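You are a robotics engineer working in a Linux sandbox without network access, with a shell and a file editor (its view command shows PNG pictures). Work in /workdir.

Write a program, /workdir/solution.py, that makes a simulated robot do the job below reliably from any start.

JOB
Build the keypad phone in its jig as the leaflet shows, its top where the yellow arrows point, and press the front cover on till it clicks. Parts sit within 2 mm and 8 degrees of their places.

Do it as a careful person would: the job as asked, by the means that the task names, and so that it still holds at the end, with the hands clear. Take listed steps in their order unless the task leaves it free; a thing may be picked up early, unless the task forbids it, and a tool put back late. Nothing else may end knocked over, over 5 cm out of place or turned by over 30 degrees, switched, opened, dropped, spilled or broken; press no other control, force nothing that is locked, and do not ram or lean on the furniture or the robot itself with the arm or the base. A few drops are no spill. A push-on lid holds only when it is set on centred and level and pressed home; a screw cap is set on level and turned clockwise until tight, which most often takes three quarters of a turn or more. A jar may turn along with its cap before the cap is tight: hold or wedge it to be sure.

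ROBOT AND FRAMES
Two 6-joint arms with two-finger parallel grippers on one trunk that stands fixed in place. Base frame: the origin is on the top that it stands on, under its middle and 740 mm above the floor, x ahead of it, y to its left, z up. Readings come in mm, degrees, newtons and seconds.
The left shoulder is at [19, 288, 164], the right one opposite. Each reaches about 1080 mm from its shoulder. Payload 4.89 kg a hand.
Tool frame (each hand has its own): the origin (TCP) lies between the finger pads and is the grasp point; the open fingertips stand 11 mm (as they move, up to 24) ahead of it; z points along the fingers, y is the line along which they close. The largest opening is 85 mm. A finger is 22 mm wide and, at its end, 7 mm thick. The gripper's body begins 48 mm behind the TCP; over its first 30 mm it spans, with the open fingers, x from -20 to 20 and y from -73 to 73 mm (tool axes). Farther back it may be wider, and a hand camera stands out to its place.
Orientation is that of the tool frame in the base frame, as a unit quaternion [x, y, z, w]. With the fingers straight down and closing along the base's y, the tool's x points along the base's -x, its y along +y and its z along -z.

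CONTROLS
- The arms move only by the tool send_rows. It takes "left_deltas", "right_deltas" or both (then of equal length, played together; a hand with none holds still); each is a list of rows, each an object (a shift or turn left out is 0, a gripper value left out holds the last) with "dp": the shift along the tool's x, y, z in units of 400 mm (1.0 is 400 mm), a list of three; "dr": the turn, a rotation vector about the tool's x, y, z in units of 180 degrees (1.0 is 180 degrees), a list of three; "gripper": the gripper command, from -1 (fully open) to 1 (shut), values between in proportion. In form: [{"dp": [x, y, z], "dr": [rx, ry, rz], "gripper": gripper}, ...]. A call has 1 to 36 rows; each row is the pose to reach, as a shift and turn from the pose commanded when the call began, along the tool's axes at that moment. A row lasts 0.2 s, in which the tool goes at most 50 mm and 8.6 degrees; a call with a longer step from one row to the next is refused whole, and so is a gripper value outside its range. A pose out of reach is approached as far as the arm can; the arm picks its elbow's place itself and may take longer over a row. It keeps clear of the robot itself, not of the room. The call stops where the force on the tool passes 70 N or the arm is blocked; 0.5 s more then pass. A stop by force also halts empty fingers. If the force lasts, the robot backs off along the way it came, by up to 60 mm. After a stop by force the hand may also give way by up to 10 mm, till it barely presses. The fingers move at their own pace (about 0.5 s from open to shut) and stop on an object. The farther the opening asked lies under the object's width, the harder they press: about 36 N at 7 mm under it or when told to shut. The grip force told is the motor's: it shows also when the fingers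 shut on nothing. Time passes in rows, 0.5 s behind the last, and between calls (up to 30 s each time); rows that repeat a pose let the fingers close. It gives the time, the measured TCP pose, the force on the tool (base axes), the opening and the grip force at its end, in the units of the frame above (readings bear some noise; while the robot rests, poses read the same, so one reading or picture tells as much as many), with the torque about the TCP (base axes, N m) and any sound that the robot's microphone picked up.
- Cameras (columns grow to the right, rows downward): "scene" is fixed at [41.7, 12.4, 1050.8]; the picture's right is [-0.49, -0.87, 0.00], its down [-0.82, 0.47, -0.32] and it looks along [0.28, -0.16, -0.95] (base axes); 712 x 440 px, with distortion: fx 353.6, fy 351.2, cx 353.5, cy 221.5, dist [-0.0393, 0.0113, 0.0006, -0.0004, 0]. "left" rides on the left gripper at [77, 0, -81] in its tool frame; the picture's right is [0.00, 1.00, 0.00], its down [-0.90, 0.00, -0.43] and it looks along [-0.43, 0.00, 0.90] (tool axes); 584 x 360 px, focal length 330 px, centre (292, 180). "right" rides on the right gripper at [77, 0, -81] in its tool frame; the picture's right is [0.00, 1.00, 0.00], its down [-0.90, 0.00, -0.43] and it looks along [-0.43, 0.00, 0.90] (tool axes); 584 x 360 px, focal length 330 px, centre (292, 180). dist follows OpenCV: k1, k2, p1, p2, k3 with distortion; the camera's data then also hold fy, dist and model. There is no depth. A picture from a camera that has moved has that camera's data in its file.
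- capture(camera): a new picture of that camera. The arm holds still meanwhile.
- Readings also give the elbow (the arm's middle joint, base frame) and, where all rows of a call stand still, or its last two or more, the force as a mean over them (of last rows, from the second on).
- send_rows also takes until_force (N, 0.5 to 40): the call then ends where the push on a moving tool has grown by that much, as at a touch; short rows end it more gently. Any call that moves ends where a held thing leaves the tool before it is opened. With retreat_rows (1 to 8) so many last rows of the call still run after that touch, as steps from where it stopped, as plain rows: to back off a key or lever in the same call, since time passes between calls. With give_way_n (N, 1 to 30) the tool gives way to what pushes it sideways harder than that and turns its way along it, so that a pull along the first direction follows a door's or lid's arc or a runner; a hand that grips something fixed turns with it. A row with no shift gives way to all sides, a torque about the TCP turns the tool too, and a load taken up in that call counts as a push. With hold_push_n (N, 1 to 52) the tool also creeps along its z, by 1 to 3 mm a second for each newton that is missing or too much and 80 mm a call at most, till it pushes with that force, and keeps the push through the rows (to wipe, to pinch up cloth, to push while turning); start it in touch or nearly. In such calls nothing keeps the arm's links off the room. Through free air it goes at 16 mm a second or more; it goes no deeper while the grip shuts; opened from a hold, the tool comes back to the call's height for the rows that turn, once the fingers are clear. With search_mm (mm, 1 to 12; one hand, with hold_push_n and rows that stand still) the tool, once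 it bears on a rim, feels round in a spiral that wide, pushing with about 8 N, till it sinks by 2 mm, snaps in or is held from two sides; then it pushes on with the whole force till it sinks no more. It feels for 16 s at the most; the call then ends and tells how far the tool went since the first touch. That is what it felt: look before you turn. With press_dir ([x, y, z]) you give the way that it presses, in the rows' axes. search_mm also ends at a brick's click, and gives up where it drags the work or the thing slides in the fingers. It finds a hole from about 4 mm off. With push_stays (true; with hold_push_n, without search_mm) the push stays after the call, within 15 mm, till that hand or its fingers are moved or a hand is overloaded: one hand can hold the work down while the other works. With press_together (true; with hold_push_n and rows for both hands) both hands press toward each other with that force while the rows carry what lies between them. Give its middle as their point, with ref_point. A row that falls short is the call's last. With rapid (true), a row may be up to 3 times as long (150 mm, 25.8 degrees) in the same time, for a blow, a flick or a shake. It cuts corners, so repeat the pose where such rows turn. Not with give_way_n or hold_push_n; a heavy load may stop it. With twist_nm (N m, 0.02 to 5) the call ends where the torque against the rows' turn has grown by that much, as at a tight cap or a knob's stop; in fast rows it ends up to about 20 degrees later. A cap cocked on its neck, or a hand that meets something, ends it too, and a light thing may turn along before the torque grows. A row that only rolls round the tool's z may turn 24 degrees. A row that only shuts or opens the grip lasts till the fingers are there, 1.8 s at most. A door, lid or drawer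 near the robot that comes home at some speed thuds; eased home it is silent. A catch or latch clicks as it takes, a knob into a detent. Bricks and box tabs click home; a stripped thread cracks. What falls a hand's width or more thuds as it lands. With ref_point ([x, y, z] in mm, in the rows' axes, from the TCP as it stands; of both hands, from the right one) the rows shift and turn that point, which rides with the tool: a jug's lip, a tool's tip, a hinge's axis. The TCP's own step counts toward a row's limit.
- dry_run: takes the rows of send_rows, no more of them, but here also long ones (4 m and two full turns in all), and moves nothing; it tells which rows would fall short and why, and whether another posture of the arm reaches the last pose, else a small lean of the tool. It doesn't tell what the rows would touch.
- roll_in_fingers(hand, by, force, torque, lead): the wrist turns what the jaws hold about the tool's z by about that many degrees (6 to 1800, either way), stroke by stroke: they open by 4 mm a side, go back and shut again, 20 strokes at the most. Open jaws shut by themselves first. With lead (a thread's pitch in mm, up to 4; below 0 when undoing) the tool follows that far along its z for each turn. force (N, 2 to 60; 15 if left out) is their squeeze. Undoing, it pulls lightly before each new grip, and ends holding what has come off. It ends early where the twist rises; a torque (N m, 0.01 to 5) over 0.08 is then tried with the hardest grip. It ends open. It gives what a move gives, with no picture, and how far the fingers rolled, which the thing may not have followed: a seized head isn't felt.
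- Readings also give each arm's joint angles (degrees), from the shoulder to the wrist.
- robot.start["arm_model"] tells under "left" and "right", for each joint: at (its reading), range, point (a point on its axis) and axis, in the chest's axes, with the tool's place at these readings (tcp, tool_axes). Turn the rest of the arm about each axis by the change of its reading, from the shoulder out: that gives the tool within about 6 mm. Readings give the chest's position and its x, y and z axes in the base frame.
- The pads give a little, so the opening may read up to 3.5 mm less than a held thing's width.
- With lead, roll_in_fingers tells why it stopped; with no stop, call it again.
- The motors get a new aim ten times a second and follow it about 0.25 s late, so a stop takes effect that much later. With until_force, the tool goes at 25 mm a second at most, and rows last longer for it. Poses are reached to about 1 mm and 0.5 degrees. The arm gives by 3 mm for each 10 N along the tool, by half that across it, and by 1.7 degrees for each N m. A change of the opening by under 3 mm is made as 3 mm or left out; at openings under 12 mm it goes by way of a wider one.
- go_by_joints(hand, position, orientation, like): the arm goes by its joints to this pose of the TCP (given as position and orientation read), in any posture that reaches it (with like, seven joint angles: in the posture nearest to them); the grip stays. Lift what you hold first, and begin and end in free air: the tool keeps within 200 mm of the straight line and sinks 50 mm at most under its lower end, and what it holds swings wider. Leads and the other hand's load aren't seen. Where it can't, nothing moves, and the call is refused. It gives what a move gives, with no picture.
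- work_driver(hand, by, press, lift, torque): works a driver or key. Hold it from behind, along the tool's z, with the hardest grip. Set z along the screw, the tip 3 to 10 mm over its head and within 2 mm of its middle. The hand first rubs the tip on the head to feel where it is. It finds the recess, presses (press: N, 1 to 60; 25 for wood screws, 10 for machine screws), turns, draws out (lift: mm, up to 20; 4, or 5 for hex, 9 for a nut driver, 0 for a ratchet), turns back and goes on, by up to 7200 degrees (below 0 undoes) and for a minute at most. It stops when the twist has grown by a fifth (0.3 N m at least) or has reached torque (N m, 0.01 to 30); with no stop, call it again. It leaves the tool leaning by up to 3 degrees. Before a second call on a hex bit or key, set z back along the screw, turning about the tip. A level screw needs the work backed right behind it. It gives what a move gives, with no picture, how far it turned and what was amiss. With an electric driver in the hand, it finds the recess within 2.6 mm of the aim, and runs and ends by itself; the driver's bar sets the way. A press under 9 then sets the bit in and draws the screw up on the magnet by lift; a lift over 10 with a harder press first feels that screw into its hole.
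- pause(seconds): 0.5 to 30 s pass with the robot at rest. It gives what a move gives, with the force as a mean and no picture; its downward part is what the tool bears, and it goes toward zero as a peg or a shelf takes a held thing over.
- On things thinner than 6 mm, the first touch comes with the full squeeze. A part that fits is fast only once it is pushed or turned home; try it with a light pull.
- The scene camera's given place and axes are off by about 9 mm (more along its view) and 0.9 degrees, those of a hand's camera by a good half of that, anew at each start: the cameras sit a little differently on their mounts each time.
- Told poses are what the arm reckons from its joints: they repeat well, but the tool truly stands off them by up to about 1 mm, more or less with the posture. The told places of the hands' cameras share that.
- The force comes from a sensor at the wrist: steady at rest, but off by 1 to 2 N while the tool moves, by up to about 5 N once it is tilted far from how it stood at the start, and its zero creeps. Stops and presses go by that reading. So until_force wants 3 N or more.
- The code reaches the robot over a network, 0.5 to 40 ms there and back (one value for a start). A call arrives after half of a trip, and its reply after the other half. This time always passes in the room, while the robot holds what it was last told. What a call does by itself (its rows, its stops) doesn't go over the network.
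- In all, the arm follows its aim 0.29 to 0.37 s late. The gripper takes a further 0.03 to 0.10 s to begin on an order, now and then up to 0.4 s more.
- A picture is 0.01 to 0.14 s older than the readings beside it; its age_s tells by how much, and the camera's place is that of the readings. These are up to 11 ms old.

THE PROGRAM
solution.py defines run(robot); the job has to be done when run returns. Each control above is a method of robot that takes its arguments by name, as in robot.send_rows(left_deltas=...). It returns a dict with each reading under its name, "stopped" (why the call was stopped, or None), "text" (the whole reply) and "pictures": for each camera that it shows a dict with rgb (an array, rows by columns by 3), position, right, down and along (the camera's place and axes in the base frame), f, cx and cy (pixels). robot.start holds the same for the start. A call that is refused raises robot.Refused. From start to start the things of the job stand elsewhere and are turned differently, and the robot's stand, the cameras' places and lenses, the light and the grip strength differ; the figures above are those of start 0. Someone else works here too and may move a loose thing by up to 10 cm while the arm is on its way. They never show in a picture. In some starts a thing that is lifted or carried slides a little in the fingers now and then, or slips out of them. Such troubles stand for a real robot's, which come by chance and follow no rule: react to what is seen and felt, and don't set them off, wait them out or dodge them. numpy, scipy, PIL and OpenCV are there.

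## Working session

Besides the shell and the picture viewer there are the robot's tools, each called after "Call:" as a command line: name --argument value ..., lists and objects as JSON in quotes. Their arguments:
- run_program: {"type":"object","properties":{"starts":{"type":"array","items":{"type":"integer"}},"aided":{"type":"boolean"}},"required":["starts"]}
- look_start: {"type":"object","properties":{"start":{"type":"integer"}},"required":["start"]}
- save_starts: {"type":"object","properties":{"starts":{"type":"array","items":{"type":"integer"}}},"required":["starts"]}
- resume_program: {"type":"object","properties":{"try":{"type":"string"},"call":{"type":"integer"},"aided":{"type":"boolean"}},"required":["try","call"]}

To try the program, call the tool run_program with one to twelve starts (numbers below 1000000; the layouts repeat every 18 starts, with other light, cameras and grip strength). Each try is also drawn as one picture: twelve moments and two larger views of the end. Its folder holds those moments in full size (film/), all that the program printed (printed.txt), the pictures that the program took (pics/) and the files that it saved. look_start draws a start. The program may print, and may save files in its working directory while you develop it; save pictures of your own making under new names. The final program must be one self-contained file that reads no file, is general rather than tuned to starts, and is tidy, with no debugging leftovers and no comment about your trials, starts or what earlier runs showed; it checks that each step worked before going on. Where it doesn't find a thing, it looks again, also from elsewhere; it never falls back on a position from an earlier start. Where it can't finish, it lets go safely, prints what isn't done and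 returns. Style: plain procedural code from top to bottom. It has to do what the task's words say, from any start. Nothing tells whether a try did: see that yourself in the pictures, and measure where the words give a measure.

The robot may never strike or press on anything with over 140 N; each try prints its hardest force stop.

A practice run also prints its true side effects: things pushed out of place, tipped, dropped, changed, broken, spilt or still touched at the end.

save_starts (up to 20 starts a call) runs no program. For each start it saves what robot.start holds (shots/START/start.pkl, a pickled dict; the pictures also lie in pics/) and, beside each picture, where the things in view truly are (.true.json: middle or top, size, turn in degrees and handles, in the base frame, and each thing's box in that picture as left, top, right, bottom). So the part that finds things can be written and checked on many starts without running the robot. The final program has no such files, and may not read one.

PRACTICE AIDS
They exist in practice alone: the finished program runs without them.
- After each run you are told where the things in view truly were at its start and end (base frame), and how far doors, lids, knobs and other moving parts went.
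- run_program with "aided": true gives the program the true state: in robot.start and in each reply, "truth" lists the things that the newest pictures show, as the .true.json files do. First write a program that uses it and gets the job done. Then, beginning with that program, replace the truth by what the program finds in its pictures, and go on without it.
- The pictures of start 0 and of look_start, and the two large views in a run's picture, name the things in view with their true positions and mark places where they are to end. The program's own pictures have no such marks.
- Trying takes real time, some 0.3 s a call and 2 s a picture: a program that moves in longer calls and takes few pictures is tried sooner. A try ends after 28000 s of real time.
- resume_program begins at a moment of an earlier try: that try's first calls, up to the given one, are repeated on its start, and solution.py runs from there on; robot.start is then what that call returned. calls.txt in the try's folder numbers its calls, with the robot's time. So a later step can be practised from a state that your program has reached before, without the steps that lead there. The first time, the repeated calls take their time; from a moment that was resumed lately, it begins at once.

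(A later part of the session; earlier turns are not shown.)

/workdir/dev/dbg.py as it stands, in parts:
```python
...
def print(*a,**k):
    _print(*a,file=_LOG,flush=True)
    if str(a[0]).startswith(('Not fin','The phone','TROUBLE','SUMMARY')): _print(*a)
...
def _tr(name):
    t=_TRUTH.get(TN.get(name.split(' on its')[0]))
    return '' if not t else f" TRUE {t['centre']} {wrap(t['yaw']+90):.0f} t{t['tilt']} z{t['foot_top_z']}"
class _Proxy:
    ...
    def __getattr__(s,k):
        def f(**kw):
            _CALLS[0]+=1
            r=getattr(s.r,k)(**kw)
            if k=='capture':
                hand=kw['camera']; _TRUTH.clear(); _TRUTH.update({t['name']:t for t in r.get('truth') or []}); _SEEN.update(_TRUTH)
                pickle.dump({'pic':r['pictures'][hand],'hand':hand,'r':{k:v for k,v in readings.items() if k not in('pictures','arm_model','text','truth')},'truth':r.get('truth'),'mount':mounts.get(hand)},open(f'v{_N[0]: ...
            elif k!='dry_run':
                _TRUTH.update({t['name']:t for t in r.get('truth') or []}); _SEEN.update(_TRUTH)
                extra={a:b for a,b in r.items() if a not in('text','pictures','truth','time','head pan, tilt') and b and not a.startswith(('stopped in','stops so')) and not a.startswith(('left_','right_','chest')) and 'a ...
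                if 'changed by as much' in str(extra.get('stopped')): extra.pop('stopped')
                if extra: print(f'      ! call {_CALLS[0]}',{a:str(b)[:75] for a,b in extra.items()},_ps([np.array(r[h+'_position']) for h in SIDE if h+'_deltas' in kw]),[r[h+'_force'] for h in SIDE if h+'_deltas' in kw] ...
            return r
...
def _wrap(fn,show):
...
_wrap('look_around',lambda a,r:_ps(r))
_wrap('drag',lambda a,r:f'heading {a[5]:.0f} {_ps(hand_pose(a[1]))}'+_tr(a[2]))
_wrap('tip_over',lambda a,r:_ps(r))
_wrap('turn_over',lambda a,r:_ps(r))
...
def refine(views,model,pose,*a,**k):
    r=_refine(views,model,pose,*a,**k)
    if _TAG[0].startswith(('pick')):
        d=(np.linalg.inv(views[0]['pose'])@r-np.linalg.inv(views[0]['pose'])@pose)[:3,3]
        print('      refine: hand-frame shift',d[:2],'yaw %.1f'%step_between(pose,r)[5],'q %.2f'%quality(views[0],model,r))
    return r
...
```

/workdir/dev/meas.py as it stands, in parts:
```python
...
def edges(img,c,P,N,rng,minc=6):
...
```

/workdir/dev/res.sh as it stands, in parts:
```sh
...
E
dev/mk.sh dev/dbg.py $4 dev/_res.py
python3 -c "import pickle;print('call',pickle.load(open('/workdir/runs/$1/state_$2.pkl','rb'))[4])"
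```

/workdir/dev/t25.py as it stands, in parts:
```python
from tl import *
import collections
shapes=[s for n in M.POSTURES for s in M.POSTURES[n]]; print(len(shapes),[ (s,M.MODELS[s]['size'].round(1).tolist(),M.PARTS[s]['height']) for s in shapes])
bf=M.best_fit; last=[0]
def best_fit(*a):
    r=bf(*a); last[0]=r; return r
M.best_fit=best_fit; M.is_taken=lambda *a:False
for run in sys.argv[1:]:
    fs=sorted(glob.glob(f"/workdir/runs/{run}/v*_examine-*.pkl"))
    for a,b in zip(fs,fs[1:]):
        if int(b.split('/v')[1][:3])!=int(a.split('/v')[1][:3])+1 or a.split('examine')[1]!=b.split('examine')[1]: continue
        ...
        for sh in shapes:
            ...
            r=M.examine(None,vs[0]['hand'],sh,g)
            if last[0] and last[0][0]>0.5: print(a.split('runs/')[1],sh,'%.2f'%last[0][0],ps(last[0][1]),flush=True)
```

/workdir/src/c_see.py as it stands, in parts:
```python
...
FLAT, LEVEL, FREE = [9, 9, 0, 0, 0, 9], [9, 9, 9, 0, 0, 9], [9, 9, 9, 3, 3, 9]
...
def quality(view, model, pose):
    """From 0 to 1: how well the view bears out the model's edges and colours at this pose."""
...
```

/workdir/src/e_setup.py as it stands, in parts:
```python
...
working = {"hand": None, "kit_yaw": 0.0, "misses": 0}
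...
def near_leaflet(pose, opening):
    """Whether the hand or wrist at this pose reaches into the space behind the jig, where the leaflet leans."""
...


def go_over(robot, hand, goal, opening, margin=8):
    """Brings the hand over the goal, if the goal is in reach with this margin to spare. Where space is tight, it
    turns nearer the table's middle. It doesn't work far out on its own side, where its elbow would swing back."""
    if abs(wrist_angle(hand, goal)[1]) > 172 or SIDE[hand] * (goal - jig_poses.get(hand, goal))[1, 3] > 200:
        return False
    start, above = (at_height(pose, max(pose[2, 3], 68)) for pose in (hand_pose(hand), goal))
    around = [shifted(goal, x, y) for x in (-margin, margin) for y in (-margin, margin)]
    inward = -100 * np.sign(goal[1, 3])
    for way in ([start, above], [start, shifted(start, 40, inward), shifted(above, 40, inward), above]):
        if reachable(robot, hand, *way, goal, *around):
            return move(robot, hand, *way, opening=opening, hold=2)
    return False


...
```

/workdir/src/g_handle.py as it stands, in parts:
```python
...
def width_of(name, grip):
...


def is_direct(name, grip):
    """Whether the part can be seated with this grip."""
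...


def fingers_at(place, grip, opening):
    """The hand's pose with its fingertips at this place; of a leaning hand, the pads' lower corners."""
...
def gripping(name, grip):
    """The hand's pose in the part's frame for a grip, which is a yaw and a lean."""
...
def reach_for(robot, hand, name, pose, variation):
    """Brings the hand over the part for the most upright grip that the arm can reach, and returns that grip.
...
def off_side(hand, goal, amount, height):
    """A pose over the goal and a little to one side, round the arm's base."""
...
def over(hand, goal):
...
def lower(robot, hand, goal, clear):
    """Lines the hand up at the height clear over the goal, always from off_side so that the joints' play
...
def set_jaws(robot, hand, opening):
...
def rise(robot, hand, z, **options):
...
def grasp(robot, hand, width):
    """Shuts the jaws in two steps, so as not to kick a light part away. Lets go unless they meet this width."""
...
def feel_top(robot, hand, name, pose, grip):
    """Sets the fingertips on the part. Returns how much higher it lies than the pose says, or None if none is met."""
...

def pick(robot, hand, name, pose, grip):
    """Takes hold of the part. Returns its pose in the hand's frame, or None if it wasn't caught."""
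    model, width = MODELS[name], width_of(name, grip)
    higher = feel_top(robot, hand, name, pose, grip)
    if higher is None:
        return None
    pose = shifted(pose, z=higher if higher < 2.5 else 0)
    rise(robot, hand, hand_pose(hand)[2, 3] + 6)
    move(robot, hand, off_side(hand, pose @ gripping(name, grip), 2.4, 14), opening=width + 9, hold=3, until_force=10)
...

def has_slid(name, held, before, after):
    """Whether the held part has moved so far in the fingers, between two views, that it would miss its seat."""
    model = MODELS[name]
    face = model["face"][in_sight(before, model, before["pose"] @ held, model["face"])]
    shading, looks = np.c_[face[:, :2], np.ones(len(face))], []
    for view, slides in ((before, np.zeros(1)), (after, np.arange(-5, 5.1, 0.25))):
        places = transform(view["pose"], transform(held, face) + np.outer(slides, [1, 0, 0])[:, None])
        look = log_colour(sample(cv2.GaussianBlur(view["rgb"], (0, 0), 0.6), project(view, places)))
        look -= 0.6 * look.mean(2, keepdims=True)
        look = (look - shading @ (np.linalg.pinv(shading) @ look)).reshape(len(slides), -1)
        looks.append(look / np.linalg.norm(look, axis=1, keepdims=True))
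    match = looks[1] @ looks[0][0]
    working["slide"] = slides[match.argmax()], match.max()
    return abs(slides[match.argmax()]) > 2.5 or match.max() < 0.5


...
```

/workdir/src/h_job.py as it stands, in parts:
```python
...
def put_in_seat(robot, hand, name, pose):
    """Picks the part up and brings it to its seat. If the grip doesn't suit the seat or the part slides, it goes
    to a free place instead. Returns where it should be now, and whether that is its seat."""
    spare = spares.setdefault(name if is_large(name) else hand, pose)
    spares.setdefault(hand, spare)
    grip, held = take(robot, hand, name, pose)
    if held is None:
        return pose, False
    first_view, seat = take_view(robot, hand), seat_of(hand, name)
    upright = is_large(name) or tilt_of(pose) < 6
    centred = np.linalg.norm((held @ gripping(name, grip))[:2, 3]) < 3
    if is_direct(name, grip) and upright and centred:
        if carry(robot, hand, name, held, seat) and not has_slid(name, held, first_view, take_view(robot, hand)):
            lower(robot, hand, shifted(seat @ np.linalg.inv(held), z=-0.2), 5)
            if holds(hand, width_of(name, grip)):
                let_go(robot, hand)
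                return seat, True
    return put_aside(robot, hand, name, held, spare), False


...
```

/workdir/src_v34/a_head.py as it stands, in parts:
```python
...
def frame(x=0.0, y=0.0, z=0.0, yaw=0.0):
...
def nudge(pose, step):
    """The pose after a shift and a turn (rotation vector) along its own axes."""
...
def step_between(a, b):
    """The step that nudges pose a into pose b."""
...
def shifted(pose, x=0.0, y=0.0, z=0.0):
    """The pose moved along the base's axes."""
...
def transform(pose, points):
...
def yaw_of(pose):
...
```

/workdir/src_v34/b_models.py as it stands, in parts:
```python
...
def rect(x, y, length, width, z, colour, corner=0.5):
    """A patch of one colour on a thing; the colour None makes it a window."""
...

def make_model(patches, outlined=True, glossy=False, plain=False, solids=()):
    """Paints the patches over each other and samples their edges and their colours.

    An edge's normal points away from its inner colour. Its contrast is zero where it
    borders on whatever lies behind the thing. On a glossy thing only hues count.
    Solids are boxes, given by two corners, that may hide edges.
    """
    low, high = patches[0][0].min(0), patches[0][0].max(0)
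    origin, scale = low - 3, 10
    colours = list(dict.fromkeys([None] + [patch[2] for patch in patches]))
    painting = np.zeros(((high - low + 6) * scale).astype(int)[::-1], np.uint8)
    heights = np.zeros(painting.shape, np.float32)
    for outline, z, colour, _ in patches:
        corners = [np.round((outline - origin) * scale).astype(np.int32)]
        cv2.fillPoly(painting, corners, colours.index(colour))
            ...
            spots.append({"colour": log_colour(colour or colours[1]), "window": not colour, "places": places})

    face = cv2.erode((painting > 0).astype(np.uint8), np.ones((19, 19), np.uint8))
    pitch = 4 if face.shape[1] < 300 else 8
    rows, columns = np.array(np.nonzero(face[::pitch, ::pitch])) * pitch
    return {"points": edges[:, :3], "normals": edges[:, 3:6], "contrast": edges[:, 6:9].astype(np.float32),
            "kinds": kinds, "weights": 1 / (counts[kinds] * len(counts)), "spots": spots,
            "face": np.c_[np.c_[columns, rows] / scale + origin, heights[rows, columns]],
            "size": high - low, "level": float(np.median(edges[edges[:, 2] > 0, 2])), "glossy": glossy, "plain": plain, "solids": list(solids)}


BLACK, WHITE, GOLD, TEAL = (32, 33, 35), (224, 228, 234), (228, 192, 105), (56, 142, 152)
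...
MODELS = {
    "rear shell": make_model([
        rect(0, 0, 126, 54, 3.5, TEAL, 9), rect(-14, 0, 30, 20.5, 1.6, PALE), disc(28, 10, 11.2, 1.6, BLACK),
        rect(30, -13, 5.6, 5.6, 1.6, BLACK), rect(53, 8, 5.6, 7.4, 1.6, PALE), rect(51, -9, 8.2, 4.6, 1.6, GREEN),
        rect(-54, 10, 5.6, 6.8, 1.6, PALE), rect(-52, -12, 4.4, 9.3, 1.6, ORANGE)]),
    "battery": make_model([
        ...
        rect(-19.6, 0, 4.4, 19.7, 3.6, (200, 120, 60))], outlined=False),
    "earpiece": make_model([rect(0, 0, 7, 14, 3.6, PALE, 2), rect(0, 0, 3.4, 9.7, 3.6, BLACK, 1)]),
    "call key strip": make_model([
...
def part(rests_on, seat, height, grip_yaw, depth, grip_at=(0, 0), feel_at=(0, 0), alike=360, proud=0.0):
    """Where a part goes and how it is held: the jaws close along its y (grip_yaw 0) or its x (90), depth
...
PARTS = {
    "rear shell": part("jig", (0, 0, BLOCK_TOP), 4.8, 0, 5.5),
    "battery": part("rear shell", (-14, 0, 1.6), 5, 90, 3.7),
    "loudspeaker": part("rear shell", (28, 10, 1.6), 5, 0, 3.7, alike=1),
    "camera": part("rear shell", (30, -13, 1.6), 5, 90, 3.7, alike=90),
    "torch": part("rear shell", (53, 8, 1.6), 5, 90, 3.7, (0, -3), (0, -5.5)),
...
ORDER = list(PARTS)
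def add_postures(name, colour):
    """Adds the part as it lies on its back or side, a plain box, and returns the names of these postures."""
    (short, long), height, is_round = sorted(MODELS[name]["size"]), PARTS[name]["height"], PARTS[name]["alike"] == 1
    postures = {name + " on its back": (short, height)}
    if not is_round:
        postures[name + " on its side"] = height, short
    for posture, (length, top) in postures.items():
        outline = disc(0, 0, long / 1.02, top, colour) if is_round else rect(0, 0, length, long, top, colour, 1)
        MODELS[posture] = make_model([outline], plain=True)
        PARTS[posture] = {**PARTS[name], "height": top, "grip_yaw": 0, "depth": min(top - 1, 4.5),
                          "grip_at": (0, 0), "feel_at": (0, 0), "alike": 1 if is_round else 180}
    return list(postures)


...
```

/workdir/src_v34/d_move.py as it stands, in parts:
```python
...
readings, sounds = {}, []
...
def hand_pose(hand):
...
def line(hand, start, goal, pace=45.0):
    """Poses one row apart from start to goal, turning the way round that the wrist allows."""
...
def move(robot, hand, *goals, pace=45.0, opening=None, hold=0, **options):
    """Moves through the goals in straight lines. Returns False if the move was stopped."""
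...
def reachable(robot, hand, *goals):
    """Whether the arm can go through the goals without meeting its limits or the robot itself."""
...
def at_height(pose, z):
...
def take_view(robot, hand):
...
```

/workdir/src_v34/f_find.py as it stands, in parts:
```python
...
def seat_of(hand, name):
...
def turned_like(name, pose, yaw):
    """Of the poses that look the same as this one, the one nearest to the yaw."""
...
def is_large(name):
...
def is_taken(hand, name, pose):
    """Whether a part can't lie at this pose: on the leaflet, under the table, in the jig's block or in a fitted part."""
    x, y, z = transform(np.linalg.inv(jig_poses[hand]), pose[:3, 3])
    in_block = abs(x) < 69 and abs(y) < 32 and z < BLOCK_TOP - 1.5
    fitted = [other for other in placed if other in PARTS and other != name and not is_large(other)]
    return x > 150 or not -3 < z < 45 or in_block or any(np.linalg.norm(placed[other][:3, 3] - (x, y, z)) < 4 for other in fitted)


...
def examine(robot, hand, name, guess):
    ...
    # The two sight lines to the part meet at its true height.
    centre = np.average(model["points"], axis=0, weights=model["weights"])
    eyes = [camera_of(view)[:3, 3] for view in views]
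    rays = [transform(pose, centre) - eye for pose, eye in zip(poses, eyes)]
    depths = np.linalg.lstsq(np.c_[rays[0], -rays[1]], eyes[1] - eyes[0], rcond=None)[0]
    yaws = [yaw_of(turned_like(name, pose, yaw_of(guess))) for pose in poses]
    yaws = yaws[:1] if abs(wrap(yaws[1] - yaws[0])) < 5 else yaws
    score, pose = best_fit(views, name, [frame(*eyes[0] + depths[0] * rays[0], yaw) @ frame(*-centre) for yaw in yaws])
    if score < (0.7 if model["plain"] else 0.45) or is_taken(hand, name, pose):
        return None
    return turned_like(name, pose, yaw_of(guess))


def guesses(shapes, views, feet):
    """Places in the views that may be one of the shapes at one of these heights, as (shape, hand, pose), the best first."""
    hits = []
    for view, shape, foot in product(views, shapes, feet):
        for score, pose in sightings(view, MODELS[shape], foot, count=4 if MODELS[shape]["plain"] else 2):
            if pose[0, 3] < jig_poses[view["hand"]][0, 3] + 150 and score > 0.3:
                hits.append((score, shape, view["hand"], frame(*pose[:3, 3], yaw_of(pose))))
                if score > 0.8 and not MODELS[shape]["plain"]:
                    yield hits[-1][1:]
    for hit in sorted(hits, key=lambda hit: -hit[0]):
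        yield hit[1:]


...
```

```bash
cd /workdir/dev; sed -i 's/last\[0\]\[0\]>0.5:/last[0][0]>0.6:/' t25.py; (timeout 550 python3 t25.py 025_start31 025_start33 > /tmp/o1 2>&1 &  timeout 550 python3 t25.py 035_start37 > /tmp/o2 2>&1; wait); tail -n +2 /tmp/o1 | cut -c1-150; tail -n +2 /tmp/o2 | cut -c1-150 | head -50
```

```text
025_start31/v076_examine-headphone_socket.pkl camera on its side 0.63 [ 387.67 -100.89   14.51   -1.25    7.3 ]
025_start31/v079_examine-charging_socket.pkl torch on its side 0.61 [ 264.5   205.73    5.07 -156.59    0.  ]
025_start31/v140_examine-front_cover.pkl headphone socket on its back 0.73 [312.41 -88.23  30.97   0.77   0.  ]
025_start31/v140_examine-front_cover.pkl earpiece on its side 0.69 [ 323.38 -100.78   29.83    0.67    4.89]
025_start31/v140_examine-front_cover.pkl call key strip on its side 0.61 [ 333.64 -100.3    27.38    0.31    0.  ]
025_start33/v071_examine-headphone_socket.pkl earpiece on its side 0.61 [341.04 207.04  -1.07  94.93  17.21]
025_start33/v076_examine-headphone_socket.pkl camera on its side 0.70 [389.13 -46.68  10.06   2.05   7.82]
025_start33/v111_examine-display.pkl charging socket on its back 0.67 [325.09 -35.28  28.18  -5.24  14.77]
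025_start33/v127_examine-call_key_strip.pkl headphone socket on its back 0.63 [311.83 -37.71  31.73   0.16   0.  ]
025_start33/v127_examine-call_key_strip.pkl charging socket on its back 0.67 [326.8  -35.51  26.95 -10.89  15.57]
025_start33/v137_examine-front_cover.pkl call key strip on its back 0.63 [ 217.65 -221.34    3.63   23.34   17.89]
025_start33/v137_examine-front_cover.pkl call key strip on its side 0.62 [ 215.42 -221.56    6.63   24.94    3.93]
025_start33/v142_examine-front_cover.pkl headphone socket on its back 0.62 [312.48 -39.89  34.13  -2.36  21.23]
025_start33/v142_examine-front_cover.pkl earpiece on its side 0.70 [320.71 -50.93  35.84   1.2    2.6 ]
025_start33/v142_examine-front_cover.pkl call key strip on its back 0.71 [334.59 -50.45  30.24   2.45   8.91]
035_start37/v147_examine-torch_on_its_back.pkl torch on its back 0.93 [366.31  29.77   0.47  12.62   0.  ]
035_start37/v147_examine-torch_on_its_back.pkl charging socket on its back 0.88 [365.33  29.52   2.32  12.62   0.  ]
035_start37/v147_examine-torch_on_its_back.pkl earpiece on its back 0.70 [369.86  30.53  -0.71  10.88  23.32]
035_start37/v150_examine-torch_on_its_back.pkl torch on its back 0.93 [259.9   67.39  12.55  11.03   0.  ]
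035_start37/v150_examine-torch_on_its_back.pkl charging socket on its back 0.89 [258.87  67.18  14.31  10.67   0.  ]
035_start37/v150_examine-torch_on_its_back.pkl earpiece on its back 0.74 [261.25  67.07  13.44   6.45  29.57]
035_start37/v170_examine-headphone_socket_on_its_side.pkl headphone socket on its side 0.86 [343.81 116.62   4.9   85.76   0.  ]
035_start37/v173_examine-headphone_socket_on_its_side.pkl headphone socket on its back 0.77 [259.36  67.04  13.9   85.89  19.39]
035_start37/v173_examine-headphone_socket_on_its_side.pkl headphone socket on its side 0.81 [259.9   67.66  12.29  83.77   0.  ]
035_start37/v188_examine-charging_socket.pkl charging socket on its side 0.62 [ 287.23  174.7    13.84 -155.45    0.  ]
035_start37/v228_examine-display.pkl camera on its back 0.61 [ 337.13 -102.16    2.46  -90.12    0.  ]
035_start37/v228_examine-display.pkl charging socket on its back 0.67 [ 286.53 -102.06    4.94  -11.72   15.3 ]
035_start37/v231_examine-display.pkl charging socket on its back 0.74 [ 287.03 -105.54    5.45  -19.88   19.83]
035_start37/v237_examine-display.pkl charging socket on its back 0.61 [ 287.29 -101.46    9.53   -8.66   16.85]
035_start37/v241_examine-display.pkl charging socket on its back 0.77 [243.25  54.08  10.62   4.62  17.04]
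035_start37/v246_examine-display.pkl torch on its back 0.65 [326.41 -62.49  27.03  11.6   22.04]
035_start37/v256_examine-earpiece.pkl torch on its back 0.65 [ 309.37 -306.8     2.1   -42.29   12.42]
035_start37/v256_examine-earpiece.pkl charging socket on its back 0.60 [ 307.16 -307.32    3.35  -37.     17.36]
035_start37/v256_examine-earpiece.pkl charging socket on its side 0.62 [ 307.55 -307.7     4.47  -46.03   13.71]
035_start37/v256_examine-earpiece.pkl earpiece on its back 0.89 [ 308.23 -307.9     4.62  -47.03    0.  ]
035_start37/v263_examine-earpiece.pkl torch on its back 0.76 [ 309.93 -307.61    2.83  126.86   18.52]
035_start37/v263_examine-earpiece.pkl charging socket on its back 0.62 [ 308.97 -309.      3.62  126.39   18.33]
035_start37/v263_examine-earpiece.pkl earpiece on its back 0.91 [ 308.13 -308.32    5.48  133.17    0.  ]
035_start37/v267_examine-earpiece_on_its_back.pkl torch on its back 0.68 [ 305.55 -305.11    6.81  -46.89   20.66]
035_start37/v267_examine-earpiece_on_its_back.pkl charging socket on its back 0.67 [ 304.67 -304.63    8.64  -50.83   21.8 ]
035_start37/v267_examine-earpiece_on_its_back.pkl earpiece on its back 0.85 [ 307.88 -307.51    5.41  -46.32    0.  ]
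035_start37/v275_examine-earpiece.pkl earpiece on its back 0.84 [ 308.21 -307.91    4.56  -47.45    0.  ]
035_start37/v287_examine-earpiece.pkl torch on its back 0.70 [ 307.67 -305.66    3.83  -34.11   32.06]
035_start37/v287_examine-earpiece.pkl earpiece on its back 0.89 [ 307.82 -308.17    5.63  132.42    0.  ]
035_start37/v293_examine-earpiece_on_its_back.pkl earpiece on its back 0.86 [ 307.96 -308.08    4.53  -47.51    0.  ]
035_start37/v294_examine-earpiece_on_its_back.pkl earpiece on its back 0.78 [ 308.75 -308.21    6.05  132.58    0.  ]
035_start37/v334_examine-earpiece.pkl torch on its back 0.62 [ 309.77 -308.79    4.83  120.83   25.4 ]
035_start37/v334_examine-earpiece.pkl earpiece on its back 0.88 [ 308.23 -308.09    5.52  133.38    0.  ]
035_start37/v336_examine-earpiece.pkl earpiece on its back 0.86 [ 308.14 -307.6     5.13  -46.79    0.  ]
035_start37/v358_examine-earpiece.pkl torch on its side 0.69 [ 308.54 -307.51    2.35  132.67   13.53]
035_start37/v358_examine-earpiece.pkl earpiece on its back 0.92 [ 307.87 -308.27    5.11  132.5     0.  ]
035_start37/v362_examine-earpiece.pkl torch on its back 0.64 [ 307.23 -305.83    3.95  141.76   29.9 ]
035_start37/v362_examine-earpiece.pkl earpiece on its back 0.93 [ 308.08 -308.05    5.72  132.95    0.  ]
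035_start37/v364_examine-earpiece_on_its_back.pkl torch on its back 0.67 [ 305.83 -306.39    4.89  -48.55   20.52]
035_start37/v364_examine-earpiece_on_its_back.pkl earpiece on its back 0.89 [ 307.96 -307.63    5.17  -47.89    0.  ]
035_start37/v398_examine-earpiece.pkl torch on its back 0.66 [ 309.83 -308.6     4.27  124.01   19.68]
035_start37/v398_examine-earpiece.pkl earpiece on its back 0.91 [ 308.22 -308.17    5.43  133.21    0.  ]
035_start37/v402_examine-earpiece_on_its_back.pkl earpiece on its back 0.92 [ 308.2  -307.9     4.41  -46.88    0.  ]
035_start37/v403_examine-earpiece_on_its_back.pkl charging socket on its side 0.73 [ 308.98 -308.58    5.58  134.14   14.95]
035_start37/v403_examine-earpiece_on_its_back.pkl earpiece on its back 0.76 [ 308.79 -308.27    5.87  131.5     0.  ]
035_start37/v403_examine-earpiece_on_its_back.pkl earpiece on its side 0.66 [ 320.95 -284.7     6.34   77.21    9.38]
035_start37/v405_examine-earpiece_on_its_side.pkl headphone socket on its back 0.65 [ 231.24 -311.43   12.31  -16.62   25.29]
035_start37/v410_examine-earpiece.pkl torch on its back 0.65 [ 309.14 -305.85    0.83  135.76    0.  ]
035_start37/v410_examine-earpiece.pkl charging socket on its back 0.63 [ 308.9  -306.19    0.9   133.71    0.  ]
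035_start37/v410_examine-earpiece.pkl earpiece on its back 0.89 [ 308.29 -307.99    5.84  133.27    0.  ]
```

```bash
cd /workdir; python3 - <<'E'
p='src/g_handle.py'; s=open(p).read()
old=s[s.index('def pick('):s.index('def has_slid(')]
new='''def straddle(robot, hand, name, pose, grip):
    """Sets the open fingers down on both sides of the part, and returns how far along it, or None. Where they land
    on a neighbour, they try again nearer together and farther along. After a miss they go as deep as they can."""
    width = width_of(name, grip)
    leeway, alongs = (2.3, (0, 20, -20, 45, -45)) if is_large(name) else (1.7, (0, 7, -7))
    for along in alongs:
        goal = pose @ gripping(name, grip) @ frame(along)
        if along == 0 or go_over(robot, hand, goal, width + 5, 0):
            lower(robot, hand, goal, 5)
            if working["misses"] and over(hand, goal) < 6:
                set_jaws(robot, hand, width + 1.5)
                move(robot, hand, at_height(hand_pose(hand), goal[2, 3] - 3), pace=1.5, until_force=4)
            if over(hand, goal) < leeway:
                return along
    return None


def pick(robot, hand, name, pose, grip):
    """Takes hold of the part. Returns its pose in the hand's frame, or None if it wasn't caught."""
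    model, width = MODELS[name], width_of(name, grip)
    higher = feel_top(robot, hand, name, pose, grip)
    if higher is None:
        return None
    pose = shifted(pose, z=higher if higher < 2.5 else 0)
    rise(robot, hand, hand_pose(hand)[2, 3] + 6)
    move(robot, hand, off_side(hand, pose @ gripping(name, grip), 2.4, 14), opening=width + 9, hold=3, until_force=10)
    view = take_view(robot, hand)
    seen = refine([view], model, pose, FLAT, (6, 4, 2.5, 1.5))
    pose = turned_like(name, seen, yaw_of(pose))
    along = straddle(robot, hand, name, pose, grip) if quality(view, model, seen) > 0.15 else None
    if along is None or not grasp(robot, hand, width):
        return None
    # The pads square and centre the part; only its place along them is as it was seen.
    aim = gripping(name, grip) @ frame(along)
    return np.linalg.inv(nudge(aim, step_between(pose @ aim, hand_pose(hand)) * [1, 0, 1, 0, 1, 0]))


def drag(robot, hand, name, pose, turn):
    """Draws the part a little way, with the shut fingertips on its top or in a recess: uphill, but for this turn."""
    recess = next((PARTS[other]["seat"] for other in ORDER if PARTS[other]["rests_on"] == name), np.eye(4))
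    goal = fingers_at(transform(pose, [*recess[:2, 3], PARTS[name]["height"]]), (yaw_of(hand_pose(hand)), 0), 0)
    way = transform(frame(yaw=np.degrees(np.arctan2(-pose[1, 2], -pose[0, 2])) + turn), [3, 0, 0])
    if go_over(robot, hand, goal, 0, 0) and move(robot, hand, shifted(goal, z=8), until_force=5):
        move(robot, hand, shifted(goal, z=-5), pace=1, until_force=4)
        for _ in range(11 if is_large(name) else 4):
            move(robot, hand, shifted(hand_pose(hand), *way), pace=1, hold_push_n=3)
            if np.linalg.norm(readings[hand + "_force"][:2]) > 7:
                break


def take(robot, hand, name, pose):
    """Returns a grip and the part's pose in the hand, which is None after a miss. The grip changes with each
    miss, and after every second one the part is drawn away from whatever hinders the fingers."""
    misses = working["misses"]
    grip = reach_for(robot, hand, name, pose, misses)
    held = pick(robot, hand, name, pose, grip)
    working["misses"] = misses + 1 if held is None else 0
    if held is None and misses % 2:
        drag(robot, hand, name, pose, 68 * (misses - 1))
    return grip, held


'''
s=s.replace(old,new); open(p,'w').write(s)

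p='src/h_job.py'; s=open(p).read()
s=s.replace('''    centred = np.linalg.norm((held @ gripping(name, grip))[:2, 3]) < 3
    if is_direct(name, grip) and upright and centred:''','''    x, y, deeper = (held @ gripping(name, grip))[:3, 3]
    if is_direct(name, grip) and upright and np.hypot(x, y) < 3 and deeper < 0.9:''')
open(p,'w').write(s)

p='src/e_setup.py'; s=open(p).read()
s=s.replace("around = [shifted(goal, x, y) for x in (-margin, margin) for y in (-margin, margin)]","around = [shifted(goal, x, y, z) for z in (0, 20) for x in (-margin, margin) for y in (-margin, margin)]")
open(p,'w').write(s)

p='src/f_find.py'; s=open(p).read()
s=s.replace('x > 150 or','x > 120 or').replace('[0, 3] + 150 and','[0, 3] + 120 and')
s=s.replace('score < (0.7 if model["plain"] else 0.45)','score < model["sure"]')
open(p,'w').write(s)

p='src/b_models.py'; s=open(p).read()
s=s.replace("plain=False, solids=()):","plain=False, solids=(), sure=0.45):")
s=s.replace('''Solids are boxes, given by two corners, that may hide edges.
''','''Solids are boxes, given by two corners, that may hide edges. A sighting counts
    from the quality sure on.
''')
s=s.replace('''"size": high - low, "level": float(np.median(edges[edges[:, 2] > 0, 2])), "glossy": glossy, "plain": plain, "solids": list(solids)}''','''"size": high - low, "level": float(np.median(edges[edges[:, 2] > 0, 2])),
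            "glossy": glossy, "plain": plain, "solids": list(solids), "sure": sure}''')
s=s.replace("rect(0, 0, 3.4, 9.7, 3.6, BLACK, 1)]),","rect(0, 0, 3.4, 9.7, 3.6, BLACK, 1)], sure=0.59),")
s=s.replace("make_model([outline], plain=True)","make_model([outline], plain=True, sure=0.7)")
open(p,'w').write(s)

p='dev/dbg.py'; s=open(p).read()
s=s.replace("f'heading {a[5]:.0f} {_ps","f'turn {a[4]:.0f} F {readings[a[1]+\"_force\"]} {_ps")
s=s.replace("('stopped in','stops so')","('stopped in','stops so','hardest press')")
s=s.replace("_wrap('tip_over'","_wrap('straddle',lambda a,r:f'{r} over {over(a[1],a[3]@gripping(a[2],a[4])@frame(r or 0)):.1f}')\n_wrap('grasp',lambda a,r:f'{r} {readings[a[1]+\"_opening\"]}' )\n_wrap('tip_over'")
open(p,'w').write(s)
E
grep -n "sure" src/*.py | cut -c1-140; dev/res.sh 035_start36 main_board main_board dev/drop.py;  dev/res.sh 035_start45 main_board main_board dev/drop.py
```

```text
src/b_models.py:23:def make_model(patches, outlined=True, glossy=False, plain=False, solids=(), sure=0.45):
src/b_models.py:29:    from the quality sure on.
src/b_models.py:81:            "glossy": glossy, "plain": plain, "solids": list(solids), "sure": sure}
src/b_models.py:114:    "earpiece": make_model([rect(0, 0, 7, 14, 3.6, PALE, 2), rect(0, 0, 3.4, 9.7, 3.6, BLACK, 1)], sure=0.59),
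src/b_models.py:162:        MODELS[posture] = make_model([outline], plain=True, sure=0.7)
src/d_move.py:26:    """The arm's heading at this pose, and the hand's yaw measured from it."""
src/f_find.py:76:    if score < model["sure"] or is_taken(hand, name, pose):
src/h_job.py:7:    """Measures anew where the part lies that this one goes onto; it has some play in its own seat."""
1344 solution.py
call 1759
1344 solution.py
call 1357
```

```bash
cd /workdir; cat > dev/drop2.py <<'E'

ORDER[:]=['rear shell','main board','front cover']
_carry=carry; _DROPPED=[]
def carry(robot,hand,name,held,target):
    if _DROPPED.count(name)>=2 or name not in ORDER or np.abs(target-seat_of(hand,name)).max()>1e-6: return _carry(robot,hand,name,held,target)
    _DROPPED.append(name)
    rng=np.random.default_rng(int(abs(hand_pose(hand)[0,3])*1000)+len(_DROPPED))
    above = at_height(target, seat_of(hand, name)[2, 3] + 14) @ np.linalg.inv(held)
    rise(robot,hand,above[2,3],pace=12); a=hand_pose(hand); way=line(hand,a,above,5); p=way[int(rng.uniform(0.1,0.9)*len(way))]
    lean=rng.uniform(0,8)
    p=nudge(p,[0,0,0,0,lean,0])
    if near_leaflet(p,40) or not reachable(robot,hand,p): p=nudge(p,[0,0,0,0,-lean,0]); lean=0
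    move(robot,hand,p,hold=1); w=readings[hand+'_opening']; set_jaws(robot,hand,w+10); take_view(robot,hand)
    print('      DROPPED lean %.0f'%lean,_tr(name)); move(robot,hand,nudge(p,[0,0,0,0,-lean,0]))
    return False
def press_cover(robot): pass
E
sed -i 's/for other in ORDER if PARTS\[other\]\["rests_on"\] == name/for other in PARTS if PARTS[other]["rests_on"] == name/' src/g_handle.py
python3 - <<'E'
p='/workdir/src/g_handle.py'; s=open(p).read()
s=s.replace('next((PARTS[other]["seat"] for other in PARTS if PARTS[other]["rests_on"] == name), np.eye(4))','next((other["seat"] for other in PARTS.values() if other["rests_on"] == name), np.eye(4))')
open(p,'w').write(s)
E
grep -n "recess =" src/g_handle.py; dev/mk.sh dev/dbg.py dev/drop2.py
```

```text
162:    recess = next((other["seat"] for other in PARTS.values() if other["rests_on"] == name), np.eye(4))
1333 solution.py
```

Call:
run_program --starts '[35,36,37,45,38,39,40,41]' --aided true

```text
start 35: the program ran to its end; ended at 685 s after 595 calls; force stops 0; side effects: none; picture: runs/036_start35/film.png
truly, at the start (base frame, mm): rear shell middle [238.0, 150.0, 19.0], turned -115.0 degrees; flat battery middle [282.0, 317.0, 16.0], turned -115.0 degrees; round loudspeaker middle [352.0, 312.0, 16.0], turned -115.0 degrees; torch lamp middle [343.0, 151.0, 16.0], turned -115.0 degrees; headphone socket middle [364.0, 196.0, 16.0], turned -115.0 degrees; main board middle [272.0, 223.0, 14.0], turned -115.0 degrees; earpiece middle [215.0, -293.0, 15.0], turned -103.0 degrees; number keypad middle [229.0, -233.0, 16.0], turned -103.0 degrees; front cover middle [293.0, -117.0, 10.0], turned 91.0 degrees; leaflet middle [579.0, 28.0, 133.0], turned -90.0 degrees
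truly, at the end (base frame, mm): rear shell middle [322.0, 0.0, 28.0], turned -90.0 degrees; flat battery middle [282.0, 317.0, 16.0], turned -115.0 degrees; round loudspeaker middle [352.0, 312.0, 16.0], turned -115.0 degrees; torch lamp middle [379.0, 13.0, 33.0], turned 172.0 degrees; headphone socket middle [364.0, 196.0, 16.0], turned -115.0 degrees; main board middle [322.0, 0.0, 31.0], turned -90.0 degrees; earpiece middle [215.0, -293.0, 15.0], turned -103.0 degrees; number keypad middle [229.0, -233.0, 16.0], turned -103.0 degrees; front cover middle [310.0, -44.0, 27.0], turned -138.0 degrees; parts board middle [299.0, 221.0, 7.0], turned -115.0 degrees; leaflet middle [579.0, 28.0, 133.0], turned -90.0 degrees; parts board middle [213.0, -211.0, 7.0], turned -103.0 degrees
Not finished: the front cover was not found. Still to be fitted: ['front cover']

start 36: the program ran to its end; ended at 1841 s after 1498 calls; force stops 0; side effects: none; picture: runs/036_start36/film.png
truly, at the start (base frame, mm): rear shell middle [263.0, 45.0, 19.0], turned -83.0 degrees; flat battery middle [213.0, 211.0, 16.0], turned -83.0 degrees; round loudspeaker middle [275.0, 243.0, 16.0], turned -83.0 degrees; square camera middle [280.0, 199.0, 16.0], turned -83.0 degrees; torch lamp middle [352.0, 102.0, 16.0], turned -83.0 degrees; headphone socket middle [346.0, 151.0, 16.0], turned -83.0 degrees; charging socket middle [340.0, 201.0, 16.0], turned -83.0 degrees; vibration motor middle [334.0, 250.0, 16.0], turned -83.0 degrees; main board middle [254.0, 125.0, 14.0], turned -83.0 degrees; display middle [245.0, -350.0, 15.0], turned -94.0 degrees; earpiece middle [316.0, -416.0, 15.0], turned -94.0 degrees; call key strip middle [241.0, -411.0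, 16.0], turned -94.0 degrees; number keypad middle [320.0, -355.0, 16.0], turned -94.0 degrees; front cover middle [285.0, -272.0, 10.0], turned -94.0 degrees; leaflet middle [590.0, -148.0, 133.0], turned -89.0 degrees; parts board middle [301.0, -335.0, 7.0], turned -94.0 degrees
truly, at the end (base frame, mm): rear shell middle [322.0, -100.0, 28.0], turned -90.0 degrees; flat battery middle [213.0, 213.0, 16.0], turned -83.0 degrees; round loudspeaker middle [274.0, 245.0, 16.0], turned -83.0 degrees; square camera middle [280.0, 201.0, 16.0], turned -83.0 degrees; torch lamp middle [352.0, 104.0, 16.0], turned -83.0 degrees; headphone socket middle [346.0, 153.0, 16.0], turned -83.0 degrees; charging socket middle [340.0, 203.0, 16.0], turned -83.0 degrees; vibration motor middle [334.0, 253.0, 16.0], turned -83.0 degrees; main board middle [322.0, -100.0, 31.0], turned -91.0 degrees; display middle [245.0, -350.0, 15.0], turned -94.0 degrees; call key strip middle [241.0, -411.0, 16.0], turned -94.0 degrees; number keypad middle [320.0, -355.0, 16.0], turned -94.0 degrees; front cover middle [319.0, -146.0, 22.0], turned -98.0 degrees; parts board middle [277.0, 140.0, 7.0], turned -83.0 degrees; leaflet middle [590.0, -148.0, 133.0], turned -89.0 degrees; parts board middle [301.0, -335.0, 7.0], turned -94.0 degrees
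Not finished: the front cover was not found. Still to be fitted: ['front cover']

start 37: the program ran to its end; ended at 355 s after 297 calls; force stops 0; side effects: none; picture: runs/036_start37/film.png
truly, at the start (base frame, mm): rear shell middle [261.0, 66.0, 19.0], turned -60.0 degrees; flat battery middle [151.0, 199.0, 16.0], turned -60.0 degrees; round loudspeaker middle [195.0, 253.0, 16.0], turned -60.0 degrees; main board middle [222.0, 136.0, 14.0], turned -60.0 degrees; display middle [238.0, -260.0, 15.0], turned -99.0 degrees; call key strip middle [228.0, -321.0, 16.0], turned -99.0 degrees; number keypad middle [312.0, -272.0, 16.0], turned -99.0 degrees; front cover middle [286.0, -187.0, 10.0], turned -99.0 degrees; leaflet middle [548.0, 18.0, 133.0], turned -91.0 degrees; parts board middle [295.0, -251.0, 7.0], turned -99.0 degrees
truly, at the end (base frame, mm): rear shell middle [295.0, 3.0, 20.0], turned -82.0 degrees; flat battery middle [151.0, 199.0, 16.0], turned -60.0 degrees; round loudspeaker middle [195.0, 253.0, 16.0], turned -60.0 degrees; vibration motor middle [247.0, 283.0, 16.0], turned -61.0 degrees; main board middle [222.0, 136.0, 14.0], turned -60.0 degrees; display middle [238.0, -260.0, 15.0], turned -99.0 degrees; number keypad middle [312.0, -272.0, 16.0], turned -99.0 degrees; front cover middle [286.0, -187.0, 10.0], turned -99.0 degrees; parts board middle [238.0, 158.0, 7.0], turned -61.0 degrees; leaflet middle [548.0, 18.0, 133.0], turned -91.0 degrees; parts board middle [295.0, -251.0, 7.0], turned -99.0 degrees
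Not finished: the rear shell was not found. Still to be fitted: ['rear shell', 'main board', 'front cover']

start 45: the program ran to its end; ended at 1889 s after 1606 calls; force stops 0; side effects: none; picture: runs/036_start45/film.png
truly, at the start (base frame, mm): rear shell middle [95.0, 121.0, 19.0], turned -87.0 degrees; flat battery middle [56.0, 290.0, 16.0], turned -87.0 degrees; torch lamp middle [187.0, 171.0, 16.0], turned -87.0 degrees; headphone socket middle [185.0, 221.0, 16.0], turned -87.0 degrees; charging socket middle [182.0, 271.0, 16.0], turned -87.0 degrees; main board middle [91.0, 201.0, 14.0], turned -87.0 degrees; display middle [141.0, -218.0, 15.0], turned -87.0 degrees; earpiece middle [219.0, -275.0, 15.0], turned -87.0 degrees; call key strip middle [145.0, -279.0, 16.0], turned -87.0 degrees; number keypad middle [216.0, -213.0, 16.0], turned -87.0 degrees; front cover middle [171.0, -136.0, 10.0], turned -87.0 degrees; leaflet middle [479.0, 104.0, 133.0], turned -84.0 degrees
truly, at the end (base frame, mm): rear shell middle [222.0, -1.0, 28.0], turned -90.0 degrees; flat battery middle [54.0, 297.0, 16.0], turned -83.0 degrees; round loudspeaker middle [121.0, 325.0, 16.0], turned -89.0 degrees; square camera middle [121.0, 304.0, 8.0], turned -124.0 degrees; torch lamp middle [186.0, 190.0, 8.0], turned 86.0 degrees; headphone socket middle [120.0, 288.0, 8.0], turned -62.0 degrees; charging socket middle [187.0, 295.0, 8.0], turned 88.0 degrees; main board middle [209.0, 56.0, 9.0], turned -90.0 degrees; display middle [141.0, -218.0, 15.0], turned -87.0 degrees; earpiece middle [219.0, -275.0, 15.0], turned -87.0 degrees; call key strip middle [145.0, -279.0, 16.0], turned -87.0 degrees; number keypad middle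 [216.0, -213.0, 16.0], turned -87.0 degrees; front cover middle [171.0, -136.0, 10.0], turned -87.0 degrees; parts board middle [116.0, 215.0, 7.0], turned -87.0 degrees; parts board middle [195.0, -196.0, 7.0], turned -87.0 degrees; leaflet middle [479.0, 104.0, 133.0], turned -84.0 degrees
Not finished: the main board could not be seated. Still to be fitted: ['main board', 'front cover']

start 38: the program ran to its end; ended at 1948 s after 1698 calls; force stops 0; side effects: none; picture: runs/036_start38/film.png
truly, at the start (base frame, mm): rear shell middle [256.0, 26.0, 19.0], turned -88.0 degrees; flat battery middle [220.0, 195.0, 16.0], turned -88.0 degrees; round loudspeaker middle [285.0, 222.0, 16.0], turned -88.0 degrees; main board middle [253.0, 106.0, 14.0], turned -88.0 degrees; display middle [233.0, -340.0, 15.0], turned -83.0 degrees; call key strip middle [241.0, -401.0, 16.0], turned -83.0 degrees; number keypad middle [308.0, -330.0, 16.0], turned -83.0 degrees; front cover middle [261.0, -233.0, 10.0], turned 85.0 degrees; leaflet middle [567.0, -58.0, 133.0], turned -96.0 degrees; parts board middle [285.0, -315.0, 7.0], turned -83.0 degrees; parts board middle [278.0, 116.0, 7.0], turned -88.0 degrees
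truly, at the end (base frame, mm): rear shell middle [322.0, -100.0, 28.0], turned -90.0 degrees; flat battery middle [214.0, 216.0, 16.0], turned -87.0 degrees; round loudspeaker middle [278.0, 244.0, 16.0], turned -87.0 degrees; torch lamp middle [352.0, 75.0, 8.0], turned 124.0 degrees; main board middle [333.0, -42.0, 9.0], turned -90.0 degrees; display middle [233.0, -340.0, 15.0], turned -83.0 degrees; earpiece middle [315.0, -392.0, 15.0], turned -83.0 degrees; call key strip middle [241.0, -401.0, 16.0], turned -83.0 degrees; number keypad middle [308.0, -330.0, 16.0], turned -83.0 degrees; front cover middle [261.0, -233.0, 10.0], turned 85.0 degrees; leaflet middle [567.0, -58.0, 133.0], turned -96.0 degrees; parts board middle [274.0, 140.0, 7.0], turned -86.0 degrees; parts board middle [285.0, -315.0, 7.0], turned -83.0 degrees
Not finished: the main board could not be seated. Still to be fitted: ['main board', 'front cover']

start 39: the program ran to its end; ended at 2162 s after 1822 calls; force stops 0; side effects: none; picture: runs/036_start39/film.png
truly, at the start (base frame, mm): rear shell middle [210.0, 144.0, 19.0], turned -98.0 degrees; flat battery middle [203.0, 317.0, 16.0], turned -98.0 degrees; round loudspeaker middle [270.0, 333.0, 16.0], turned -98.0 degrees; main board middle [221.0, 224.0, 14.0], turned -98.0 degrees; display middle [185.0, -203.0, 15.0], turned -97.0 degrees; call key strip middle [177.0, -265.0, 16.0], turned -97.0 degrees; number keypad middle [259.0, -212.0, 16.0], turned -97.0 degrees; front cover middle [295.0, -112.0, 10.0], turned 79.0 degrees; leaflet middle [585.0, -29.0, 133.0], turned -99.0 degrees
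truly, at the end (base frame, mm): rear shell middle [322.0, 0.0, 28.0], turned -90.0 degrees; round loudspeaker middle [271.0, 355.0, 16.0], turned -97.0 degrees; torch lamp middle [311.0, 185.0, 8.0], turned 83.0 degrees; main board middle [330.0, 57.0, 9.0], turned -90.0 degrees; display middle [185.0, -203.0, 15.0], turned -97.0 degrees; earpiece middle [252.0, -273.0, 15.0], turned -97.0 degrees; call key strip middle [177.0, -265.0, 16.0], turned -97.0 degrees; number keypad middle [259.0, -212.0, 16.0], turned -97.0 degrees; front cover middle [295.0, -112.0, 10.0], turned 79.0 degrees; leaflet middle [585.0, -29.0, 133.0], turned -99.0 degrees; parts board middle [241.0, -192.0, 7.0], turned -97.0 degrees; parts board middle [248.0, 255.0, 7.0], turned -97.0 degrees
Not finished: the main board could not be seated. Still to be fitted: ['main board', 'front cover']

start 40: the simulator could not run this start; take another

start 41: the program ran to its end; ended at 3081 s after 2439 calls; force stops 0; side effects: none; picture: runs/036_start41/film.png
truly, at the start (base frame, mm): rear shell middle [214.0, 119.0, 19.0], turned -84.0 degrees; flat battery middle [168.0, 285.0, 16.0], turned -84.0 degrees; round loudspeaker middle [230.0, 316.0, 16.0], turned -84.0 degrees; square camera middle [234.0, 271.0, 16.0], turned -84.0 degrees; torch lamp middle [304.0, 173.0, 16.0], turned -84.0 degrees; headphone socket middle [300.0, 223.0, 16.0], turned -84.0 degrees; charging socket middle [295.0, 272.0, 16.0], turned -84.0 degrees; vibration motor middle [290.0, 322.0, 16.0], turned -84.0 degrees; main board middle [206.0, 198.0, 14.0], turned -84.0 degrees; display middle [227.0, -273.0, 15.0], turned -90.0 degrees; earpiece middle [302.0,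 -335.0, 15.0], turned -90.0 degrees; call key strip middle [227.0, -335.0, 16.0], turned -90.0 degrees; number keypad middle [302.0, -273.0, 16.0], turned -90.0 degrees; front cover middle [347.0, -152.0, 11.0], turned -50.0 degrees; leaflet middle [572.0, -69.0, 133.0], turned -91.0 degrees; parts board middle [230.0, 211.0, 7.0], turned -84.0 degrees
truly, at the end (base frame, mm): rear shell middle [272.0, -50.0, 28.0], turned -90.0 degrees; flat battery middle [177.0, 344.0, 16.0], turned -83.0 degrees; round loudspeaker middle [239.0, 370.0, 13.0], turned -72.0 degrees; square camera middle [254.0, 330.0, 10.0], turned -172.0 degrees; torch lamp middle [303.0, 228.0, 10.0], turned -71.0 degrees; headphone socket middle [311.0, 281.0, 9.0], turned 30.0 degrees; charging socket middle [304.0, 334.0, 16.0], turned -84.0 degrees; main board middle [250.0, 141.0, 6.0], turned -84.0 degrees; display middle [227.0, -273.0, 15.0], turned -90.0 degrees; earpiece middle [302.0, -335.0, 15.0], turned -90.0 degrees; call key strip middle [227.0, -335.0, 16.0], turned -90.0 degrees; front cover middle [347.0, -152.0, 11.0], turned -50.0 degrees; parts board middle [241.0, 275.0, 7.0], turned -84.0 degrees; leaflet middle [572.0, -69.0, 133.0], turned -91.0 degrees; parts board middle [282.0, -255.0, 7.0], turned -90.0 degrees
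Not finished: the main board could not be seated. Still to be fitted: ['main board', 'front cover']
```

```bash
cd /workdir; python3 dev/st.py 'runs/036*' 2>&1 | sed 's/unseen /u /g; s/NOPICK/N/g' | fold -w 250; for s in 35 36 37 45 38 39 41; do echo "== $s"; grep "DROPPED" runs/036_start$s/log.txt | cut -c1-100; done
```

```text
036_start35 FAIL Not finished: the front cover was not found. Still to be fitted: [' | rear shell: G dropt0 G dropt2 h1.85 h0.05 | main board: G dropt7 G dropt11 G N G | front cover: G dropt23 u u u u around u u u survey u u survey u u u u u u around
 u u u around u u u around
036_start36 FAIL Not finished: the front cover was not found. Still to be fitted: [' | rear shell: G dropt12 G N G N DRAG G N G N DRAG G DROP N G N DRAG u around G N G N DRAG G N G N DRAG G DROP G dropt15 u around G N G N DRAG G N G N DRAG G | main b
oard: G dropt17 G N G N DRAG u around G aside G dropt11 G N G N DRAG G aside G | front cover: G dropt34 u u u u around u u u survey u u survey u u u around u u u around u u u around
036_start37 FAIL Not finished: the rear shell was not found. Still to be fitted: ['r | rear shell: G dropt27 u u around u u survey u u survey u u around u around u around
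036_start38 FAIL Not finished: the main board could not be seated. Still to be fitte | rear shell: G DROP dropt15 u around G N G N DRAG G N G N DRAG G N G DROP N DRAG G N G N DRAG G N G N DRAG G aside G dropt5 G aside G | main board: G dropt15 G N G 
N DRAG G aside G dropt5 G N G N DRAG G N G N DRAG G N G N DRAG G N G N DRAG G N G N DRAG G N G N DRAG G N G N DRAG G N G N DRAG G N G N DRAG G N G N DRAG G N G N DRAG G N G N DRAG G N
036_start39 FAIL Not finished: the main board could not be seated. Still to be fitte | rear shell: G dropt9 G N G N DRAG G aside G dropt0 u around G N G N DRAG G N G N DRAG G aside G | main board: G DROP dropt10 G DROP N G N DRAG G N G N DRAG G N G N
 DRAG G N G N DRAG G N G N DRAG G N G DROP N DRAG G N G N DRAG G N G N DRAG G N G N DRAG G N G N DRAG G N G N DRAG G N G N DRAG G N G N DRAG G N G N DRAG G N
036_start41 FAIL Not finished: the main board could not be seated. Still to be fitte | rear shell: G aside G dropt0 u around G N G N DRAG u around G N G N DRAG G N G N DRAG u around G N G N DRAG G aside G dropt8 G N G N DRAG u around G N G aside G | 
main board: u u survey G dropt8 G N G N DRAG G N G N DRAG G N G N DRAG G N G N DRAG G N G N DRAG G N G N DRAG G N G N DRAG G N G N DRAG G N G N DRAG G N G N DRAG G N G N DRAG G N G N DRAG G N G N DRAG G N G N DRAG G N
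036_start45 FAIL Not finished: the main board could not be seated. Still to be fitte | rear shell: G dropt5 G N G aside G dropt14 G N G N DRAG G N G N DRAG G N G N DRAG u around G aside G | main board: G dropt15 G DROP N G DROP N DRAG G aside G dropt
5 G DROP N G N DRAG G N G N DRAG G N G N DRAG G N G N DRAG G N G N DRAG G N G N DRAG G N G N DRAG G N G N DRAG G N G N DRAG G N G N DRAG G N G N DRAG G N G N DRAG G N
== 35
      DROPPED lean 6  TRUE [312.0, 12.0, 31.0] -3 t0 z[25.0, 36.0]
      DROPPED lean 3  TRUE [319.0, 2.0, 29.0] -2 t2 z[22.0, 37.0]
      DROPPED lean 3  TRUE [289.0, 132.0, 13.0] -21 t7 z[5.0, 22.0]
      DROPPED lean 1  TRUE [319.0, 13.0, 33.0] -2 t11 z[27.0, 39.0]
      DROPPED lean 5  TRUE [310.0, -44.0, 27.0] -48 t23 z[-1.0, 55.0]
== 36
      DROPPED lean 6  TRUE [295.0, -34.0, 12.0] -4 t12 z[0.0, 24.0]
      DROPPED lean 8  TRUE [301.0, -37.0, 12.0] 0 t15 z[0.0, 25.0]
      DROPPED lean 8  TRUE [282.0, 13.0, 9.0] 6 t17 z[0.0, 18.0]
      DROPPED lean 6  TRUE [261.0, 84.0, 11.0] 6 t11 z[5.0, 17.0]
      DROPPED lean 1  TRUE [319.0, -146.0, 22.0] -8 t34 z[0.0, 44.0]
== 37
      DROPPED lean 6  TRUE [295.0, 3.0, 20.0] 8 t27 z[-1.0, 41.0]
== 45
      DROPPED lean 1  TRUE [151.0, 68.0, 13.0] 2 t5 z[5.0, 21.0]
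      DROPPED lean 7  TRUE [164.0, 63.0, 12.0] 3 t14 z[0.0, 25.0]
      DROPPED lean 6  TRUE [160.0, 90.0, 9.0] -1 t15 z[0.0, 17.0]
      DROPPED lean 0  TRUE [189.0, 65.0, 9.0] 0 t5 z[5.0, 12.0]
== 38
      DROPPED lean 5  TRUE [300.0, -39.0, 13.0] 2 t15 z[0.0, 25.0]
      DROPPED lean 6  TRUE [285.0, -34.0, 13.0] 1 t5 z[5.0, 21.0]
      DROPPED lean 4  TRUE [270.0, 51.0, 13.0] 2 t15 z[5.0, 21.0]
      DROPPED lean 5  TRUE [301.0, -33.0, 9.0] 1 t5 z[5.0, 12.0]
== 39
      DROPPED lean 4  TRUE [248.0, 93.0, 10.0] -5 t9 z[0.0, 20.0]
      DROPPED lean 7  TRUE [247.0, 90.0, 6.0] -5 t0 z[0.0, 11.0]
      DROPPED lean 3  TRUE [292.0, 77.0, 6.0] 2 t10 z[0.0, 12.0]
== 41
      DROPPED lean 4  TRUE [242.0, 39.0, 6.0] -1 t0 z[0.0, 11.0]
      DROPPED lean 0  TRUE [224.0, 87.0, 10.0] 3 t8 z[0.0, 19.0]
      DROPPED lean 4  TRUE [234.0, 114.0, 5.0] 2 t8 z[0.0, 10.0]
```

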